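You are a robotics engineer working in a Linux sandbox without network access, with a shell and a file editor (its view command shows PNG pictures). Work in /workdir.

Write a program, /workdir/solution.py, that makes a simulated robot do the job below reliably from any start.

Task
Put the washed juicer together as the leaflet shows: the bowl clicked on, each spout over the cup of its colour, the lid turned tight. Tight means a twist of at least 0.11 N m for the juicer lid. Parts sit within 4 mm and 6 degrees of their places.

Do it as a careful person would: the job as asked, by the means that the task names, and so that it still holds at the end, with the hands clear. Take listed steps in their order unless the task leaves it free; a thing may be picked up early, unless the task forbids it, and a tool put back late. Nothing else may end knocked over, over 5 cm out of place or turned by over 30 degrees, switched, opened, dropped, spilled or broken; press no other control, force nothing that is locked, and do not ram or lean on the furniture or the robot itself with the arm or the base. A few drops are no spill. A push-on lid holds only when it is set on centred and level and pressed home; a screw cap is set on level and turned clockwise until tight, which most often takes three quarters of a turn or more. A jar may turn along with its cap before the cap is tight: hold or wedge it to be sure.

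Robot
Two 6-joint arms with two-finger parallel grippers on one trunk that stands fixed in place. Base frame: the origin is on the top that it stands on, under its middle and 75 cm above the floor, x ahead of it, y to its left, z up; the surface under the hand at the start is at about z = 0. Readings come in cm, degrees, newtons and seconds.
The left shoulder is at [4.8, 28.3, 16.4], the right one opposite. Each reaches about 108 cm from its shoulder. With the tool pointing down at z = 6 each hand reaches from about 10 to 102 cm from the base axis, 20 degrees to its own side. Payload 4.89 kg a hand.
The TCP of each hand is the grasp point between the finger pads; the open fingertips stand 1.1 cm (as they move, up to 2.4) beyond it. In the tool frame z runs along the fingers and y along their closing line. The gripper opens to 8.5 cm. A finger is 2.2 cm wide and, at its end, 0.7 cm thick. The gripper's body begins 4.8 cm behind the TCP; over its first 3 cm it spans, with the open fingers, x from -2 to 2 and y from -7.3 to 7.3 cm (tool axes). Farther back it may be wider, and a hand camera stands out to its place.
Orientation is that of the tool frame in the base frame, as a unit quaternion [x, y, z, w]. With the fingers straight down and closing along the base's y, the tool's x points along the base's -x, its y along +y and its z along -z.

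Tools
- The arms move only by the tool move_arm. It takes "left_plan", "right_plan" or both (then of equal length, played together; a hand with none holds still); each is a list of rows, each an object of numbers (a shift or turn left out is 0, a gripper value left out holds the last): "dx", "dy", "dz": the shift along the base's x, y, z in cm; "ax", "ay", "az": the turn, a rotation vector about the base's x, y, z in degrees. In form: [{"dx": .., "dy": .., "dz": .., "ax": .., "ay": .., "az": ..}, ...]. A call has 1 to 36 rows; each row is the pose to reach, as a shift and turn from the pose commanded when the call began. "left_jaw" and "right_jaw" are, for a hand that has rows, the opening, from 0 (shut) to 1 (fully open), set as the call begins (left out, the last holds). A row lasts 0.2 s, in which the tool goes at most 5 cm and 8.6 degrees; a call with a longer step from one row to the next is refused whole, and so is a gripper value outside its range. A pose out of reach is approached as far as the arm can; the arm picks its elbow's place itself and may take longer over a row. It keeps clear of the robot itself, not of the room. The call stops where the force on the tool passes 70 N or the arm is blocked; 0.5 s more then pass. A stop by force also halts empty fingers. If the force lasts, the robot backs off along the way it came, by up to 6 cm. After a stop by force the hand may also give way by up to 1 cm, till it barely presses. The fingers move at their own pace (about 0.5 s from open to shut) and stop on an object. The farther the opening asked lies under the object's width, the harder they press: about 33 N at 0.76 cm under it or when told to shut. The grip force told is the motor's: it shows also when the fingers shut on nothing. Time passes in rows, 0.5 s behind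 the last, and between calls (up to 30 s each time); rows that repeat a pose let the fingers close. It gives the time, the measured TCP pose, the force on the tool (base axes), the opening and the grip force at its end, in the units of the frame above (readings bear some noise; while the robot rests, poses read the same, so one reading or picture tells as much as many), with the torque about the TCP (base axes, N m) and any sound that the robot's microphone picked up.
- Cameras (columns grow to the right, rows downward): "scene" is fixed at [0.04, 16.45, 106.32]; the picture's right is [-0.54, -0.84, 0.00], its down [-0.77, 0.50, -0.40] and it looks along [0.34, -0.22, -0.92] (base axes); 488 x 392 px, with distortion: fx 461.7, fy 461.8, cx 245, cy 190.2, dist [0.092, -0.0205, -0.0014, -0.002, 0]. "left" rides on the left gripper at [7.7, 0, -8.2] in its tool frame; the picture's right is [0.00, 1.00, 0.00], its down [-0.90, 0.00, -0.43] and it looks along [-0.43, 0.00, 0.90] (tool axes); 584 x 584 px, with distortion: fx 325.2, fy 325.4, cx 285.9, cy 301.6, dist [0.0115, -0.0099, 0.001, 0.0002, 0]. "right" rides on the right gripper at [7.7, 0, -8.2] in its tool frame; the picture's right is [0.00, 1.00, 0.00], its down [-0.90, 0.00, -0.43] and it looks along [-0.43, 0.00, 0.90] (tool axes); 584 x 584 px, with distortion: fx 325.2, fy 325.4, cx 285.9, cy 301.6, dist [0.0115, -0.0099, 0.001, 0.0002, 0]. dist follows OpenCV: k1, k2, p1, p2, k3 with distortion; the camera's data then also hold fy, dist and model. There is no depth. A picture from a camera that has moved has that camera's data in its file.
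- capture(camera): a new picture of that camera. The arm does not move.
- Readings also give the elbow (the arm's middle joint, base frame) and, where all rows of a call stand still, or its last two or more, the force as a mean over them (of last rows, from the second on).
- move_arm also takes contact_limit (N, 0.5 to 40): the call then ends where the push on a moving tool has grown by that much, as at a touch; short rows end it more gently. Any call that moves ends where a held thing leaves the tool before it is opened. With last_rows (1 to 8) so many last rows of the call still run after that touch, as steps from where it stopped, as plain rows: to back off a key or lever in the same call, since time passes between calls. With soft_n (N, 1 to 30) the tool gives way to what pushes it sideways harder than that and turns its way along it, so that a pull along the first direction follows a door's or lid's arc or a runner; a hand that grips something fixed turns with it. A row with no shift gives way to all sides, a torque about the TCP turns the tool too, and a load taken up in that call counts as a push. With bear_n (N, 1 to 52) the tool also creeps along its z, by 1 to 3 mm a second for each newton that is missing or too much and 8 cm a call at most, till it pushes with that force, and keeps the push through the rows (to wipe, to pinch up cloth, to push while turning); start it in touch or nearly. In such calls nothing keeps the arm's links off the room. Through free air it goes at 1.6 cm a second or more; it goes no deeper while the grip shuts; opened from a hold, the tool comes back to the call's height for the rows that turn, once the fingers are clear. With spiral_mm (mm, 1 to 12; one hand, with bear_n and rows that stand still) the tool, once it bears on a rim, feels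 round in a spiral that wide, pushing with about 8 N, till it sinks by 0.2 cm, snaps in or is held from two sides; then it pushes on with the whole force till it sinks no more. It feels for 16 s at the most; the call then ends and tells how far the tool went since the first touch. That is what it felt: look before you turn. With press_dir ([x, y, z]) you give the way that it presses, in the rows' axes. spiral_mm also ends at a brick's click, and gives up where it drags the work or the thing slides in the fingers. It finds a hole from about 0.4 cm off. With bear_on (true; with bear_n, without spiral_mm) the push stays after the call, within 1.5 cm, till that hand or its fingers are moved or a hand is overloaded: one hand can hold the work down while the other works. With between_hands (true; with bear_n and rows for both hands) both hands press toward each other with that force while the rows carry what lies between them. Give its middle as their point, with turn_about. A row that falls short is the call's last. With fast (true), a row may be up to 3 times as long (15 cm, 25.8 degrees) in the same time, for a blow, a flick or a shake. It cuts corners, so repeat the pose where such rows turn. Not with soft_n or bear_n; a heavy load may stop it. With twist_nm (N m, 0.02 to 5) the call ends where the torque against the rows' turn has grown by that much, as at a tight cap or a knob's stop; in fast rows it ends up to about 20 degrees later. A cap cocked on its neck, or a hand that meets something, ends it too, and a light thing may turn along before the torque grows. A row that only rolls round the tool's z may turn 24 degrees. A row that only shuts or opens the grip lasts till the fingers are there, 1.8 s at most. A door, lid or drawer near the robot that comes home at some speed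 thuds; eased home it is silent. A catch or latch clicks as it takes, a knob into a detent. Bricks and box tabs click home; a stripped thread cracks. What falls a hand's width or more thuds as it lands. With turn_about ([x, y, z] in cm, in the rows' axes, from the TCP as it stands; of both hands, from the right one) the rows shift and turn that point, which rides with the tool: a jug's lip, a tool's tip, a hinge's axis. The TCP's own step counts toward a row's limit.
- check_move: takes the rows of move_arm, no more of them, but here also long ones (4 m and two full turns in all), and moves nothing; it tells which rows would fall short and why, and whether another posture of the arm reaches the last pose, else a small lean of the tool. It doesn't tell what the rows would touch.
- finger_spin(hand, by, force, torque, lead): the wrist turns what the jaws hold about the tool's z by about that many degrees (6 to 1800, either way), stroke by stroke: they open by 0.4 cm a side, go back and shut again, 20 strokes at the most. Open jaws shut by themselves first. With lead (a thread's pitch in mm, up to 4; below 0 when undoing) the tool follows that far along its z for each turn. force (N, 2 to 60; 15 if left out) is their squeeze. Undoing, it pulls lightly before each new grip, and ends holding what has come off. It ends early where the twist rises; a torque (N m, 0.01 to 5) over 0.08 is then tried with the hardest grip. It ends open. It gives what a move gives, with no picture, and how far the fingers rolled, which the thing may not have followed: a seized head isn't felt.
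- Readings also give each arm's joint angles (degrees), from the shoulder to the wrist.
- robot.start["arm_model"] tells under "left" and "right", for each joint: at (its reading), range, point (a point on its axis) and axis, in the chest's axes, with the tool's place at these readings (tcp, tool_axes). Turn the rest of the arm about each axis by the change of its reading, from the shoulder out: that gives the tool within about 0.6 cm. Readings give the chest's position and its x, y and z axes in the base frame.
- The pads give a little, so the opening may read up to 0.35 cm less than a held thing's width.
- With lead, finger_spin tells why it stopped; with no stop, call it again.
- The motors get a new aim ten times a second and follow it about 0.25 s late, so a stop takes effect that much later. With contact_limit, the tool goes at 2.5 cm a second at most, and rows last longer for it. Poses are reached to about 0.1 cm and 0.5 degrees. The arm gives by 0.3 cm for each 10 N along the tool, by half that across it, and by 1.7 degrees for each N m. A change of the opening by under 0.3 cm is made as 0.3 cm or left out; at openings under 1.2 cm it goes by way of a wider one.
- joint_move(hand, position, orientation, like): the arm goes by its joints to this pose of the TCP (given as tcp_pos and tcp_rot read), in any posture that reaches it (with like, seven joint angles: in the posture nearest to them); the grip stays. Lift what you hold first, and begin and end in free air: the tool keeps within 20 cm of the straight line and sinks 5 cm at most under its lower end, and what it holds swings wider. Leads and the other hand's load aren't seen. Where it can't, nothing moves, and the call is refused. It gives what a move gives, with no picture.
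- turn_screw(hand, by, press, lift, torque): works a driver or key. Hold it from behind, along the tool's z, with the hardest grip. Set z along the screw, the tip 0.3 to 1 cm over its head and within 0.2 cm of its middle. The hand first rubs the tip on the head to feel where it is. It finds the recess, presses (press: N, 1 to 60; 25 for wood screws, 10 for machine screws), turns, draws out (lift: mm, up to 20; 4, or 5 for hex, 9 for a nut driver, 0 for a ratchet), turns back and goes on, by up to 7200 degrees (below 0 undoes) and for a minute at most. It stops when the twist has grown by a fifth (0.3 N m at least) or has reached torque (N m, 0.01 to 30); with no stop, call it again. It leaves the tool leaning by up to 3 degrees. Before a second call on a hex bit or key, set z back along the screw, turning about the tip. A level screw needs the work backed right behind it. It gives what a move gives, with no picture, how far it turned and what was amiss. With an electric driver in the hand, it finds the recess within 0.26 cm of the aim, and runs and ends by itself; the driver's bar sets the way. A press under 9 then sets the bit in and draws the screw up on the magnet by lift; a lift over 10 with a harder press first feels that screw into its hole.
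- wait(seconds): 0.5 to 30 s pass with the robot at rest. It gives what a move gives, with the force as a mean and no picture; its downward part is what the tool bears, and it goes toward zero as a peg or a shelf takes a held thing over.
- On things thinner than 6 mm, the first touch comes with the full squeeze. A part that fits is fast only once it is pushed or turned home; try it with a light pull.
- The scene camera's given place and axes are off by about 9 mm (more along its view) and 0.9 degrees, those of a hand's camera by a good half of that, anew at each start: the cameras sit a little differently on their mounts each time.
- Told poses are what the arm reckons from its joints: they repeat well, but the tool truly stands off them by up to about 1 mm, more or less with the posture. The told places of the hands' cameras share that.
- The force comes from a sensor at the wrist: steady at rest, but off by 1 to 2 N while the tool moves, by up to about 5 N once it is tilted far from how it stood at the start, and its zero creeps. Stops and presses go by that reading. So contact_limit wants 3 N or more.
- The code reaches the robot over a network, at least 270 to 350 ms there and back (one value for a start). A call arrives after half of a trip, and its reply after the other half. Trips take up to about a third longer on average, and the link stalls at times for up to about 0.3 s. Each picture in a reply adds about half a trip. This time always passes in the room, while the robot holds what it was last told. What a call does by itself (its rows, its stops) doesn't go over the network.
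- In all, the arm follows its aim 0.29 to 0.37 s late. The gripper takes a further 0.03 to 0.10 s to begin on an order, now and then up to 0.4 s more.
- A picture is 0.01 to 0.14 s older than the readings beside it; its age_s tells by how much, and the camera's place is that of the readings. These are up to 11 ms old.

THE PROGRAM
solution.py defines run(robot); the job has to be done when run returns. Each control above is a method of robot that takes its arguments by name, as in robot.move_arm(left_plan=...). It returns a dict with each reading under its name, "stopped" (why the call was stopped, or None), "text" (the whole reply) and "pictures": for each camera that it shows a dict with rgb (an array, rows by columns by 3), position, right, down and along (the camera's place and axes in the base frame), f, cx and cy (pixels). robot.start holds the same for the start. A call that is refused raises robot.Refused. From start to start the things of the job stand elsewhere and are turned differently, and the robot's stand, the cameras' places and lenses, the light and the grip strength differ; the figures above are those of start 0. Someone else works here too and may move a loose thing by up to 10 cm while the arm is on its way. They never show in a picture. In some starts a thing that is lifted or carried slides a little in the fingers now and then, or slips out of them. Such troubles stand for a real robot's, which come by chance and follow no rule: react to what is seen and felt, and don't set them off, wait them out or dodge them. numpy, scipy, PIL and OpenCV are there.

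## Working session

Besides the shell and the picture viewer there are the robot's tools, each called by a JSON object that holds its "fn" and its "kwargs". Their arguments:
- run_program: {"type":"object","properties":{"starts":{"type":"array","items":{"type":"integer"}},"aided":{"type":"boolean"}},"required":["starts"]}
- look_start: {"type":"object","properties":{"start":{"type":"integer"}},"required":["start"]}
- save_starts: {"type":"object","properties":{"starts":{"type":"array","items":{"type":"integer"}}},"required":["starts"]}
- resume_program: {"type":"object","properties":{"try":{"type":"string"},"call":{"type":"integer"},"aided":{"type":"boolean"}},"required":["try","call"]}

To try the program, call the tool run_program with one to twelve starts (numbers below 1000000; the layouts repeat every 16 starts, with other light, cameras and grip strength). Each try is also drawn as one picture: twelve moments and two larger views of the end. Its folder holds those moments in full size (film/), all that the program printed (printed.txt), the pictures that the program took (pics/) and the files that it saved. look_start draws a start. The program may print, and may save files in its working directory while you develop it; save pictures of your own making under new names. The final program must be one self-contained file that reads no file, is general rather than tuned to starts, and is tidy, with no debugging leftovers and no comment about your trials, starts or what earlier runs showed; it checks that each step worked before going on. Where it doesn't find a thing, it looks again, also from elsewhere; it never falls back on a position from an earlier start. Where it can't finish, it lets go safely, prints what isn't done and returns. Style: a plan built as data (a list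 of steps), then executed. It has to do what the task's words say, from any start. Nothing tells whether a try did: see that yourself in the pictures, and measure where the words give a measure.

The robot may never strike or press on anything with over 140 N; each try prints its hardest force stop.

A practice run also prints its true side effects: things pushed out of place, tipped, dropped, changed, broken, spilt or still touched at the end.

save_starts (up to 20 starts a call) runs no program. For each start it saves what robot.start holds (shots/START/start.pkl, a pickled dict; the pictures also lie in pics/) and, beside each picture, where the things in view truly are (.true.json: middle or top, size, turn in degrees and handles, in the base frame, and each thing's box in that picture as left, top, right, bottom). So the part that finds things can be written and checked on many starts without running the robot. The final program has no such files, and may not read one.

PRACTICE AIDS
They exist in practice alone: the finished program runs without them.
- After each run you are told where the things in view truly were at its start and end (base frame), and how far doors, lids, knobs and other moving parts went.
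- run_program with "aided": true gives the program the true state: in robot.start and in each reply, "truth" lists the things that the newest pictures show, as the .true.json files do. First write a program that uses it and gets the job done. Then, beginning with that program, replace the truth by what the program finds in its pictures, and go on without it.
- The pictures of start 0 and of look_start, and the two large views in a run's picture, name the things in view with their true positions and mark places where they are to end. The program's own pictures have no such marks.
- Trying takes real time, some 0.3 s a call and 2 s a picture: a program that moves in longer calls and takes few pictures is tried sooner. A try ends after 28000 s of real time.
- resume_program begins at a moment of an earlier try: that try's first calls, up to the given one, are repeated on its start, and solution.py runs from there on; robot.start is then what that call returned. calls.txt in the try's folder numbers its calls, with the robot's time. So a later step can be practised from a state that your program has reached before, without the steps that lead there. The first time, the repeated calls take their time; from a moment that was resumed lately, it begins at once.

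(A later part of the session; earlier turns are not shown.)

View /workdir/pics/m0.png

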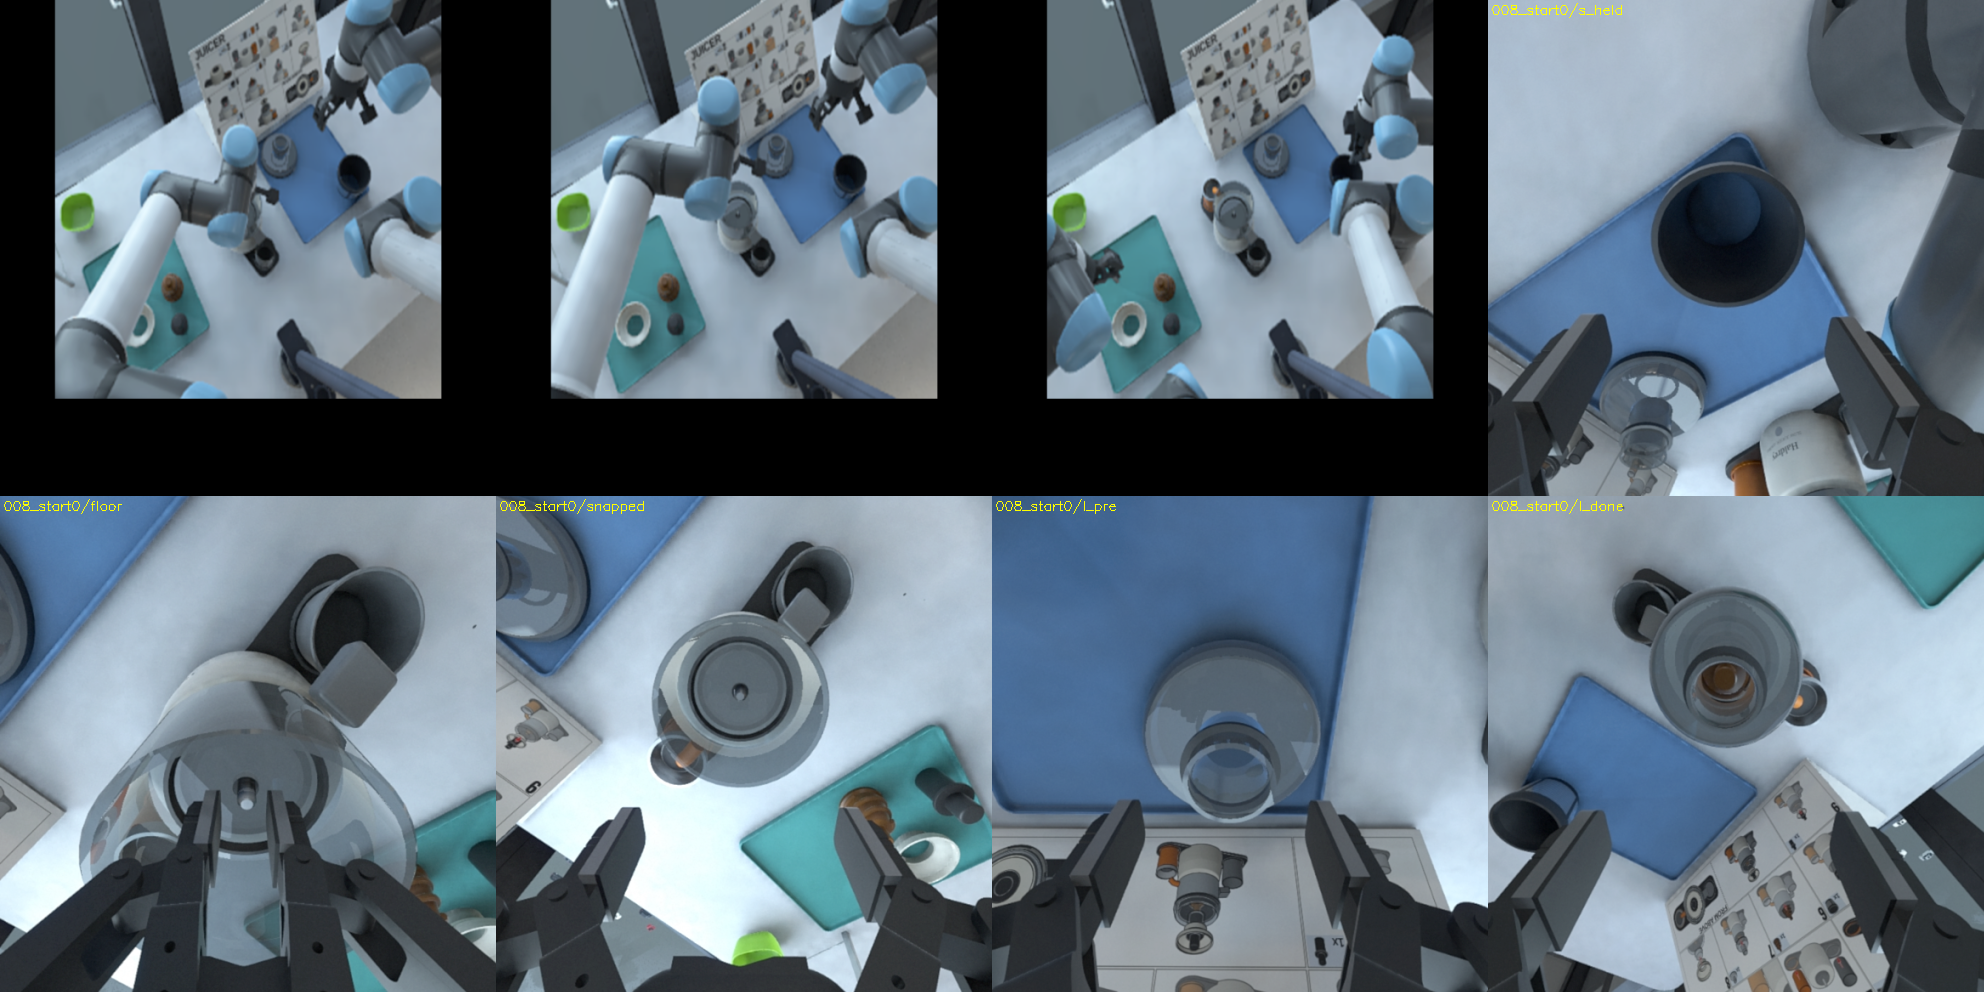

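```bash
cd /workdir; ls; ls dev runs runs/* | head -250; cat dev/geo0.py; cat dev/lib1.py; cat dev/mont.py
```

```text
dev
pics
runs
shots
solution.py
start0
dev:
__pycache__
geo0.py
lib0.py
lib1.py
m1.py
m2.py
mont.py
mount0.pkl

runs:
002_start1
003_start0
004_start0
005_start0
006_start0
007_start0
008_start0

runs/002_start1:
pics

runs/003_start0:
calls.txt
film
film.png
leaf_all.pkl
leaf_all.png
leaf_b0.pkl
leaf_b0.png
leaf_b1.pkl
leaf_b1.png
leaf_b2.pkl
leaf_b2.png
leaf_m0.pkl
leaf_m0.png
leaf_m1.pkl
leaf_m1.png
leaf_m2.pkl
leaf_m2.png
leaf_t0.pkl
leaf_t0.png
leaf_t1.pkl
leaf_t1.png
leaf_t2.pkl
leaf_t2.png
pics
printed.txt
solution.py

runs/004_start0:
auger_side.pkl
auger_side.png
auger_top.pkl
auger_top.png
auger_v.pkl
auger_v.png
base_side.pkl
base_side.png
base_top.pkl
base_top.png
base_v.pkl
base_v.png
basket_side.pkl
basket_side.png
basket_top.pkl
basket_top.png
basket_v.pkl
basket_v.png
bowl_side.pkl
bowl_side.png
bowl_top.pkl
bowl_top.png
bowl_v.pkl
bowl_v.png
calls.txt
film
film.png
hopper_side.pkl
hopper_side.png
hopper_top.pkl
hopper_top.png
hopper_v.pkl
hopper_v.png
juice_side.pkl
juice_side.png
juice_top.pkl
juice_top.png
juice_v.pkl
juice_v.png
lid_side.pkl
lid_side.png
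lid_top.pkl
lid_top.png
lid_v.pkl
lid_v.png
pics
printed.txt
pulp_side.pkl
pulp_side.png
pulp_top.pkl
pulp_top.png
pulp_v.pkl
pulp_v.png
pusher_side.pkl
pusher_side.png
pusher_top.pkl
pusher_top.png
pusher_v.pkl
pusher_v.png
sieve_side.pkl
sieve_side.png
sieve_top.pkl
sieve_top.png
sieve_v.pkl
sieve_v.png
solution.py

runs/005_start0:
cal_left_0.pkl
cal_left_0.png
cal_left_1.pkl
cal_left_1.png
cal_left_2.pkl
cal_left_2.png
cal_left_3.pkl
cal_left_3.png
cal_left_4.pkl
cal_left_4.png
cal_left_5.pkl
cal_left_5.png
cal_left_6.pkl
cal_left_6.png
cal_left_7.pkl
cal_left_7.png
cal_left_8.pkl
cal_left_8.png
cal_left_9.pkl
cal_left_9.png
cal_right_0.pkl
cal_right_0.png
cal_right_1.pkl
cal_right_1.png
cal_right_2.pkl
cal_right_2.png
cal_right_3.pkl
cal_right_3.png
cal_right_4.pkl
cal_right_4.png
cal_right_5.pkl
cal_right_5.png
cal_right_6.pkl
cal_right_6.png
cal_right_7.pkl
cal_right_7.png
cal_right_8.pkl
cal_right_8.png
cal_right_9.pkl
cal_right_9.png
calls.txt
film
film.png
low_left_0.pkl
low_left_0.png
low_left_1.pkl
low_left_1.png
low_left_2.pkl
low_left_2.png
low_left_3.pkl
low_left_3.png
low_left_4.pkl
low_left_4.png
low_right_0.pkl
low_right_0.png
low_right_1.pkl
low_right_1.png
low_right_2.pkl
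low_right_2.png
low_right_3.pkl
low_right_3.png
low_right_4.pkl
low_right_4.png
low_right_5.pkl
low_right_5.png
pics
printed.txt
solution.py
tmp.pkl
tmp.png

runs/006_start0:
0pulp_done.pkl
0pulp_done.png
0pulp_held.pkl
0pulp_held.png
0pulp_hover.pkl
0pulp_hover.png
0pulp_in.pkl
0pulp_in.png
0pulp_look.pkl
0pulp_look.png
1juic_done.pkl
1juic_done.png
1juic_held.pkl
1juic_held.png
1juic_hover.pkl
1juic_hover.png
1juic_in.pkl
1juic_in.png
1juic_look.pkl
1juic_look.png
2juic_done.pkl
2juic_done.png
2juic_held.pkl
2juic_held.png
2juic_hover.pkl
2juic_hover.png
2juic_in.pkl
2juic_in.png
2juic_look.pkl
2juic_look.png
3juic_bear12.pkl
3juic_bear12.png
3juic_bear22.pkl
3juic_bear22.png
3juic_bear32.pkl
3juic_bear32.png
3juic_done.pkl
3juic_done.png
3juic_held.pkl
3juic_held.png
3juic_hover.pkl
3juic_hover.png
3juic_in.pkl
3juic_in.png
3juic_look.pkl
3juic_look.png
4stra_done.pkl
4stra_done.png
4stra_held.pkl
4stra_held.png
4stra_hover.pkl
4stra_hover.png
4stra_in.pkl
4stra_in.png
4stra_look.pkl
4stra_look.png
5auge_done.pkl
5auge_done.png
5auge_held.pkl
"""measuring tools (offline)"""
import numpy as np, cv2, pickle
from scipy.spatial.transform import Rotation as Rot
from scipy.optimize import least_squares
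class View:
    def __init__(s,p,mount):
        s.p=p; s.mount=mount
        s.rgb=p['rgb']; s.img=cv2.GaussianBlur(np.sqrt(p['rgb'].astype(np.float32)/255),(0,0),0.7)
        R=np.array([p['right'],p['down'],p['along']]).T
        s.R0=Rot.from_matrix(R).as_matrix(); s.c0=np.array(p['position'])
    def pose(s,m=None):
        m=s.mount if m is None else m
        return s.c0+s.R0@m[:3], s.R0@Rot.from_rotvec(m[3:],degrees=True).as_matrix()
    def proj(s,P,m=None):
        c,R=s.pose(m); q=(P-c)@R; x=q[...,0]/q[...,2]; y=q[...,1]/q[...,2]
        k1,k2,p1,p2,k3=s.p['dist']; r2=x*x+y*y; k=1+r2*(k1+r2*(k2+r2*k3))
        return np.stack([s.p['f']*(x*k+2*p1*x*y+p2*(r2+2*x*x))+s.p['cx'], s.p['fy']*(y*k+p1*(r2+2*y*y)+2*p2*x*y)+s.p['cy']],-1)
    def ray(s,uv):
        p=s.p;K=np.array([[p['f'],0,p['cx']],[0,p['fy'],p['cy']],[0,0,1]])
        xy=cv2.undistortPoints(np.array(uv,float).reshape(-1,1,2),K,np.array(p['dist'])).reshape(-1,2)
        c,R=s.pose(); return c,np.c_[xy,np.ones(len(xy))]@R.T
    def edges(s,uv,n,reach,pol=None):
        o=np.arange(-reach-0.5,reach+0.51,0.5); t=np.c_[-n[:,1],n[:,0]]
        prof=0
        for k in (-1,0,1):
            m=(uv[:,None]+o[None,:,None]*n[:,None]+k*t[:,None]).astype(np.float32)
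            prof=prof+cv2.remap(s.img,m,None,cv2.INTER_CUBIC)/3
        d=prof[:,2:]-prof[:,:-2]; g=np.linalg.norm(d,axis=2); o=o[1:-1]
        if pol is not None: g=g*((d.sum(2)*pol[:,None])>=0)
        pk=(g[:,1:-1]>=g[:,:-2])&(g[:,1:-1]>g[:,2:])
        sc=pk*g[:,1:-1]*np.exp(-0.5*(o[1:-1]/reach)**2)
        i=sc.argmax(1)+1; j=np.arange(len(uv))
        a,b,c=g[j,i-1],g[j,i],g[j,i+1]
        off=o[i]+0.25*(a-c)/np.minimum(a-2*b+c,-1e-9)
        return off,b*(sc.max(1)>0)
def load(f,mount): return View(pickle.load(open(f,'rb')),mount)
def raster(sec):
    im=np.zeros((1200,700),np.uint8); cv2.fillPoly(im,[np.round(np.array(sec)*100).astype(np.int32)],1); return im>0
def inside(ras,P):
    r=(np.hypot(P[...,0],P[...,1])*100).astype(int); z=np.floor(P[...,2]*100).astype(int)
    ok=(r<700)&(z>=0)&(z<1200)
    return ok&ras[z.clip(0,1199),r.clip(0,699)]
def visible(ras,P,cam):
    d=cam-P; d/=np.linalg.norm(d,axis=1)[:,None]
    s=np.arange(0.25,14,0.08)
    return ~inside(ras,P[:,None]+s[None,:,None]*d[:,None]).any(1)
def circ(r,z,x=0,n=72):
    a=np.arange(n)*2*np.pi/n
    return np.c_[x+r*np.cos(a),r*np.sin(a),np.full(n,z)],np.c_[-np.sin(a),np.cos(a),0*a]
import numpy as np, pickle, cv2, time
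from scipy.spatial.transform import Rotation as Rot
DOWN = Rot.from_quat([0,1,0,0])
def down(yaw): return Rot.from_euler('z',yaw,degrees=True)*DOWN
def tip(w): return 2.4-5.715*(1-np.sqrt(1-(w/11.43-0.105)**2))
def wrap(a): return (a+180)%360-180
def unit(a): return np.array([np.cos(np.radians(a)),np.sin(np.radians(a))])
STD=('clock','chest','right joints','left joints')+tuple(h+k for h in('left_','right_') for k in('tcp_','force','torque','gripper_width','grip_force','joint angles','elbow','mean force'))
class A:
    def __init__(s,robot,h): s.r=robot; s.h=h; s.last=robot.start
    def __getitem__(s,k): return s.last[f'{s.h}_{k}']
    @property
    def pos(s): return np.array(s['tcp_pos'])
    @property
    def rot(s): return Rot.from_quat(s['tcp_rot'])
    @property
    def yaw(s):
        x=-s.rot.apply([1,0,0]); return np.degrees(np.arctan2(x[1],x[0]))
    def log(s,tag):
        extra=[l for l in s.last['text'].split('\n') if not l.startswith(STD)]
        tilt=np.degrees(np.arccos(min(1,-s.rot.apply([0,0,1])[2])))
        print(f"{s.last['clock']:.1f} {tag} {s.h[0]} p={s['tcp_pos']} yaw={s.yaw:.1f} t={tilt:.1f} F={s['force']} T={s['torque']} w={s['gripper_width']} g={s['grip_force']}",*extra,flush=True)
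    def rows(s,rows,jaw=None,tag='',**kw):
        a={s.h+'_plan':[dict(zip(['dx','dy','dz','ax','ay','az'],map(float,r))) for r in rows]}
        if jaw is not None: a[s.h+'_jaw']=float(np.clip(jaw/8.5,0,1))
        s.last=s.r.move_arm(**a,**kw); s.log(tag); return s.last
    def go(s,*way,jaw=None,step=3.5,tag='go',hold=0,**kw):
        p0,y0=s.pos,s.yaw; r0=s.rot; rows=[]; p,y=p0,y0
        for w in way:
            q=np.array(w[:3],float); yq=w[3] if len(w)>3 else y
            n=int(max(1,np.ceil(np.linalg.norm(q-p)/step),np.ceil(abs(yq-y)/7.5)))
            for i in range(1,n+1):
                f=i/n; rows.append(np.r_[p+(q-p)*f-p0,(down(y+(yq-y)*f)*r0.inv()).as_rotvec(degrees=True)])
            p,y=q,yq
        return s.rows(rows+[rows[-1]]*hold,jaw,tag,**kw)
    def jaw(s,w,tag='jaw'): return s.rows([np.zeros(6)],w,tag)
    def cap(s,name,show=()):
        r=s.r.capture(camera=s.h); p=r['pictures'][s.h]
        pickle.dump(dict(p,truth=r.get('truth'),tcp=s['tcp_pos'],rot=s['tcp_rot'],w=s['gripper_width'],hand=s.h),open(f'{name}.pkl','wb'))
        cv2.imwrite(f'{name}.png',p['rgb'][:,:,::-1])
        T={t['name']:t for t in r.get('truth') or []}
        for n in show:
            if n in T: print('   truth',name,n,T[n]['centre'],'yaw',T[n]['yaw'],'tilt',T[n]['tilt'],T[n]['foot_top_z'])
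        return T
import cv2,numpy as np,sys
def mont(files,out,cols=3,crop=None,scale=1.0,gamma=1.0,flip=True):
    ims=[]
    for f in files:
        im=cv2.imread(f) if isinstance(f,str) else f
        if crop: im=im[crop[1]:crop[3],crop[0]:crop[2]]
        if flip: im=im[::-1,::-1]
        im=cv2.resize(im,None,fx=scale,fy=scale,interpolation=cv2.INTER_CUBIC if scale>1 else cv2.INTER_AREA)
        if gamma!=1: im=(255*(im/255.)**gamma).astype(np.uint8)
        im=im.copy()
        if isinstance(f,str): cv2.putText(im,'/'.join(f.replace('/pics','').split('/')[-2:])[:-4],(3,14),0,0.45,(0,255,255),1)
        ims.append(im)
    while len(ims)%cols: ims.append(np.zeros_like(ims[0]))
    cv2.imwrite(out,np.vstack([np.hstack(ims[i:i+cols]) for i in range(0,len(ims),cols)]))
```

```bash
cd /workdir; cat solution.py; cat dev/m1.py; cat shots/0/pics/000_right.true.json | head -80
```

```text
import sys; sys.path.insert(0,'/workdir/dev')
from lib1 import *
def chk(robot,a,*way):
    rows=[dict(zip(['dx','dy','dz','ax','ay','az'],map(float,np.r_[np.array(w[:3])-a.pos,0,0,w[3]-a.yaw]))) for w in way]
    t=time.time(); r=robot.check_move(**{a.h+'_plan':rows})
    print('CHK',np.round(way[-1],1),round(time.time()-t,1),{k:v for k,v in r.items() if k not in('truth','pictures','text')})
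    return r
def run(robot):
    a=A(robot,'left'); a.last=robot.wait(seconds=.5); b=A(robot,'right'); b.last=a.last
    B=['juicing bowl','juicer base']; c=np.array([33.49,-4.04]); y=49
    g=c+5.37*unit(y+90)
    a.go([*g,17.5,y]); a.go([*g,14.9,y],step=.15,contact_limit=4,tag='in')
    a.jaw(2.2); a.go([*g,19],[*c,19],[*c,13.5]); a.cap('floor',B)
    a.rows([np.zeros(6)]*8,tag='bear',bear_n=22)
    a.rows([np.zeros(6)]*8,tag='bear',bear_n=32); print(a.last.keys(), a.last.get('heard'))
    a.go([*c,22],[*(c+3*unit(y)),25],jaw=2.2); a.go(a.pos,jaw=8.5); a.cap('snapped',B); a.go([32,32,28,0])
    c=np.array([33.42,-4.10]); s=np.array([24.24,-38.77])
    for yaw,off in [(0,-4.7),(0,4.7),(0,0),(90,-4.7),(90,4.7),(-90,4.7),(150,0),(-120,0),(170,0)]:
        q=s+off*unit(yaw+90); r=chk(robot,b,[*q,20,yaw],[*q,8.5,yaw])
    print(r['text'])
    S=['strainer basket']
    b.go([*s,20,60],jaw=5.5); b.go([*s,12,60]); b.cap('s_pre',S)
    b.go([*s,7.7-1.0+tip(7.3),60],step=.5,contact_limit=5)
    b.jaw(8.5,'spread'); b.go([*s,13]); T=b.cap('s_held',S)
    if T[S[0]]['centre'][2]>6:
        b.go([*s,27],[*c,27,0],[*c,24.6]); b.cap('s_hover',S)
        b.go([*c,19.5],step=.5,contact_limit=5); b.go([*c,15.5],step=.15,contact_limit=4,tag='in'); b.cap('s_in',S); b.jaw(5.5)
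    else:
        b.jaw(2.6); q=s+4.72*unit(150); b.go([*q,13,60]); b.go([*q,7.7-1+2.4]); b.jaw(0); b.go([*q,13]); b.cap('s_held2',S)
        g=c+4.72*unit(90); b.go([*q,27],[*g,27,0],[*g,24.8]); b.cap('s_hover',S)
        b.go([*g,19.5],step=.5,contact_limit=5); b.go([*g,16.5],step=.15,contact_limit=4,tag='in'); b.cap('s_in',S); b.jaw(1.6)
    b.go([*b.pos[:2],22],[c[0]+3,c[1],25]); b.go(b.pos,jaw=8.5); b.cap('s_done',S+B); b.go([32,-32,28,0])
    # auger
    S=['auger']; c=np.array([33.49,-4.02]); a.go([32.4,20.6,12],jaw=4.2); T=a.cap('a_pre',S); s=np.array(T['auger']['centre'][:2])+[.02,-.08]
    a.go([*s,12]); a.go([*s,8.4]); a.jaw(0); a.go([*s,27],[*c,27],[*c,25]); a.cap('a_hover',S)
    a.go([*c,20],step=.5,contact_limit=5); a.go([*c,17],step=.15,contact_limit=4,tag='in'); a.jaw(3)
    a.go([*c,22],[c[0]+3,c[1],25]); a.go(a.pos,jaw=8.5); a.cap('a_done',S+['strainer basket']); a.go([32,32,28,0])
    # lid
    S=['juicer lid']; c=np.array([33.42,-4.08]); b.go([43,-24.9,20],[43,-24.9,12],jaw=6.6); T=b.cap('l_pre',S); s=np.array(T[S[0]]['centre'][:2])+[-.06,-.08]
    b.go([*s,12]); b.go([*s,8.75]); b.jaw(0); b.go([*s,28],[*c,28,130]); b.go([*c,25.5,130]); b.cap('l_hover',S)
    b.go([*c,22.5],step=.15,contact_limit=4,tag='in'); b.cap('l_in',S+B)
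    def turn(d,st,tw,bear=6):
        n=int(abs(d)/st); k=dict(bear_n=bear) if bear else {}
        b.rows([[0,0,0,0,0,d*i/n] for i in range(1,n+1)],tag=f'turn{d} tw{tw} b{bear}',twist_nm=tw,**k); b.cap('l_t',S+B); return b.last['stopped']
    def regrip():
        b.jaw(6); b.rows([[0,0,0,0,0,20*i] for i in range(1,11)],tag='back'); b.jaw(0)
    turned=0
    for i in range(8):
        if turned>=240: regrip(); turned-=200
        st=turn(-60,6,.06); turned+=60
        if st: break
    if turned>=200: regrip()
    b.last=robot.wait(seconds=.5); b.log('wait')
    for i in range(5): turn(-6,1,.5,12)
    turn(8,1,.5,12); turn(8,1,.5,12); turn(-30,1.5,.2,12)
    b.jaw(6); b.go([*c,28],[c[0]+3*unit(b.yaw)[0],c[1]+3*unit(b.yaw)[1],31]); b.go(b.pos,jaw=8.5); b.cap('l_done',S+B); b.go([32,-32,31,0])
    # hopper
    S=['hopper']; a.go([30.3,32,8],jaw=5); T=a.cap('h_pre',S); s=np.array(T['hopper']['centre'][:2])+[.02,-.08]
    q=s+[0,4.39]; a.go([*q,8],jaw=1.2); a.go([*q,6.5]); a.go([*q,4.4],step=.1,contact_limit=3,tag='depth'); a.cap('h_depth',S)
    a.go([*q,8],[*s,8],jaw=1.2); a.go([*s,8],jaw=6.0); a.go([*s,3.7-.55+tip(6.7)]); a.jaw(8.5,'spread'); a.go([*s,10]); a.cap('h_held',S)
    a.go([*s,30],[*c,30]); a.cap('h_hover',S)
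import sys; sys.path.insert(0,'/workdir/dev')
from geo0 import *
from mont import mont
d='/workdir/runs/005_start0/'
M={'right':np.zeros(6),'left':np.zeros(6)}
V=[(h,load(d+f'cal_{h}_{i}.pkl',M[h])) for h in M for i in range(10)]
d4='/workdir/runs/004_start0/'
V+=[('right',load(d4+n+'.pkl',M['right'])) for n in ['base_v','base_top','base_side']]+[('right',load(d+'low_right_0.pkl',M['right']))]
p0=pickle.load(open('/workdir/shots/0/start.pkl','rb'))['pictures']
V+=[(h,View(p0[h],M[h])) for h in M]
V+=[('right',load(d4+n+'.pkl',M['right'])) for n in ['juice_v','juice_top','juice_side']]+[('left',load(d4+n+'.pkl',M['left'])) for n in ['auger_v','auger_top','auger_side']]
# centre-based first pass: hub blob, orange ring
names=['hr','hz','hr0','hz0','ox','or_out','or_in','oz','gx','hw','pz','xe']
G=dict(hr=3.1,hz=8.7,hr0=3.05,hz0=8.0,ox=9.75,or_out=3.15,or_in=2.85,oz=1.0,gx=-9.75,hw=4.0,pz=0.5,xe=-13.5); G0=dict(G)
body=[(0,0),(6.2,0),(6.2,5.5),(5.8,7.9),(2.9,7.9),(2.9,8.5),(0,8.5)]
ras=raster(body)
def pts(G):
    L=[circ(G['hr'],G['hz']),circ(G['hr0'],G['hz0']),circ(G['or_out'],G['oz'],G['ox']),circ(G['or_in'],G['oz'],G['ox']),circ(G['or_out'],G['oz'],G['gx']),circ(G['or_in'],G['oz'],G['gx'])]
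    pol=[1,1,-1,1,-1,1]
    for sg in (1,-1):
        x=np.r_[np.linspace(-11,-5.5,12),np.linspace(5.5,9,8)]
        L.append((np.c_[x,0*x+sg*G['hw'],0*x+G['pz']],np.tile([-sg,0,0.],(20,1)))); pol.append(1)
    y=np.linspace(-1.5,1.5,8); L.append((np.c_[0*y+G['xe'],y,0*y+G['pz']],np.tile([0,-1.,0],(8,1)))); pol.append(1)
    return np.vstack([l[0] for l in L]),np.vstack([l[1] for l in L]),np.concatenate([np.full(len(l[0]),i) for i,l in enumerate(L)]),np.concatenate([np.full(len(l[0]),p) for p,l in zip(pol,L)])
B={h:np.array([33.4,-3.9,9.0]) for h in M}
def W(P,b): return P@Rot.from_euler('z',b[2],degrees=True).as_matrix().T+[b[0],b[1],0]
for it,reach in enumerate([12,9,6,4,3,2,2,2,2]):
    P,T,idx,pol=pts(G); obs=[]
    for h,v in V:
        b=B[h]; cam=(v.pose()[0]-[b[0],b[1],0])@Rot.from_euler('z',b[2],degrees=True).as_matrix()
        vis=visible(ras,P,cam)
        facing=(P[:,:2]*(cam[:2]-P[:,:2])).sum(1)>0
        vis&=~((idx==0)&facing)&~((idx==1)&~facing)
        if it<3: vis&=(idx<2)|(idx>5)
        uv=v.proj(W(P,b)); t=v.proj(W(P+0.01*T,b))-uv; t/=np.linalg.norm(t,axis=1)[:,None]
        n=np.c_[-t[:,1],t[:,0]]
        vis&=(uv>5).all(1)&(uv<578).all(1)
        vis&=((W(P,b)-v.pose()[0])@v.pose()[1])[:,2]>5; vis&=(uv[:,1]<360)|(abs(uv[:,0]-286)<100); vis[0]|=~vis.any()
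        k=np.where(vis)[0]; off,g=v.edges(uv[k],n[k],reach,pol[k]); ok=g>0.02
        obs.append((k[ok],n[k][ok],(uv[k]+off[:,None]*n[k])[ok]))
    free=names if it>=3 else []
    def unpack(x):
        return {'right':x[:6],'left':x[6:12]},{'right':x[12:15],'left':x[15:18]},dict(G,**dict(zip(free,x[18:])))
    def res(x):
        m,b,g=unpack(x); P=pts(g)[0]
        return np.concatenate([((v.proj(W(P[k],b[h]),m[h])-uv)*n).sum(1) for (h,v),(k,n,uv) in zip(V,obs)]+[[(g[k]-G0[k])*2 for k in free]])
    x0=np.r_[M['right'],M['left'],B['right'],B['left'],[G[k] for k in free]]
    s=least_squares(res,x0,loss='cauchy',f_scale=max(0.4,reach/5))
    m,B,G=unpack(s.x)
    for h in M: M[h][:]=m[h]
    print(reach,np.median(abs(s.fun)).round(3),{h:M[h].round(2) for h in M},{h:B[h].round(2) for h in M})
print({k:round(float(v),2) for k,v in G.items()})
print([round(float(np.median(abs(((v.proj(W(pts(G)[0][k],B[h]))-uv)*n).sum(1)))),2) for (h,v),(k,n,uv) in zip(V,obs)])
pickle.dump(M,open('/workdir/dev/mount0.pkl','wb'))
ims=[]
for (h,v),(k,n,uv) in list(zip(V,obs))[0:20:4]+[list(zip(V,obs))[9]]:
    im=cv2.resize(v.rgb[:,:,::-1],None,fx=2,fy=2,interpolation=cv2.INTER_CUBIC)
    for q in v.proj(W(pts(G)[0][k],B[h])): im[int(round(q[1]*2+.5)),int(round(q[0]*2+.5))]=(0,255,0)
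    ims.append(im)
mont(ims,'/workdir/pics/m0.png',crop=(252,260,892,900))
{"time_s": 0.0, "things": [{"name": "juicer base", "centre": [33.4, -3.9, 5.5], "size": [27.0, 12.4, 11.0], "yaw": 9.0, "tilt": 0, "foot_top_z": [0.0, 11.0], "box": [274, -6, 399, 209]}, {"name": "juice cup", "centre": [26.4, -24.6, 3.4], "size": [5.8, 5.8, 6.0], "yaw": 61.0, "tilt": 0, "foot_top_z": [0.4, 6.4], "box": [80, -5, 162, 39]}, {"name": "pulp cup", "centre": [45.8, -39.1, 3.4], "size": [5.8, 5.8, 6.0], "yaw": -90.0, "tilt": 0, "foot_top_z": [0.4, 6.4], "box": [-6, 177, 74, 232]}, {"name": "juice sieve", "centre": [36.6, -37.6, 1.4], "size": [5.9, 5.9, 2.0], "yaw": -90.0, "tilt": 0, "foot_top_z": [0.4, 2.4], "box": [5, 86, 65, 146]}, {"name": "hopper", "centre": [30.3, 32.1, 2.1], "size": [9.1, 9.1, 3.3], "yaw": -15.0, "tilt": 0, "foot_top_z": [0.4, 3.7]}, {"name": "strainer basket", "centre": [24.3, -38.7, 4.1], "size": [9.9, 9.9, 7.3], "yaw": 40.0, "tilt": 0, "foot_top_z": [0.4, 7.7], "box": [-19, -3, 35, 30]}, {"name": "auger", "centre": [32.4, 20.7, 4.1], "size": [6.1, 6.0, 7.4], "yaw": -93.0, "tilt": 0, "foot_top_z": [0.4, 7.8], "box": [518, 41, 593, 110]}, {"name": "pusher", "centre": [23.4, 22.5, 4.4], "size": [4.5, 4.5, 8.0], "yaw": -93.0, "tilt": 0, "foot_top_z": [0.4, 8.4]}, {"name": "juicing bowl", "centre": [43.7, 27.6, 4.2], "size": [17.6, 11.2, 7.5], "yaw": -93.0, "tilt": 0, "foot_top_z": [0.4, 7.9], "box": [509, 135, 594, 242]}, {"name": "juicer lid", "centre": [43.1, -24.8, 4.2], "size": [12.2, 12.2, 7.5], "yaw": -90.0, "tilt": 0, "foot_top_z": [0.4, 7.9], "box": [105, 122, 209, 226]}, {"name": "square bowl", "centre": [54.1, 52.7, 17.1], "size": [9.4, 9.4, 4.4], "yaw": -78.0, "tilt": 0, "foot_top_z": [14.9, 19.3]}, {"name": "square bowl", "centre": [62.8, 35.2, 2.2], "size":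 [9.4, 9.4, 4.4], "yaw": -113.0, "tilt": 0, "foot_top_z": [0.0, 4.4], "box": [546, 293, 594, 358]}, {"name": "teal tray", "centre": [35.2, 28.0, 0.6], "size": [26.0, 31.0, 1.1], "yaw": -93.0, "tilt": 0, "foot_top_z": [0.0, 1.1], "box": [456, -5, 594, 241]}, {"name": "juicer leaflet", "centre": [61.8, -29.7, 13.3], "size": [42.0, 19.3, 26.5], "yaw": -90.0, "tilt": 0, "foot_top_z": [0.0, 26.5], "box": [-22, 246, 286, 499]}, {"name": "wire rack", "centre": [59.2, 59.9, 8.6], "size": [33.0, 21.1, 17.1], "yaw": -90.0, "tilt": 0, "foot_top_z": [0.0, 17.1]}, {"name": "blue tray", "centre": [34.8, -30.6, 0.6], "size": [26.0, 31.0, 1.1], "yaw": -90.0, "tilt": 0, "foot_top_z": [0.0, 1.1], "box": [-22, -6, 221, 235]}]}
```

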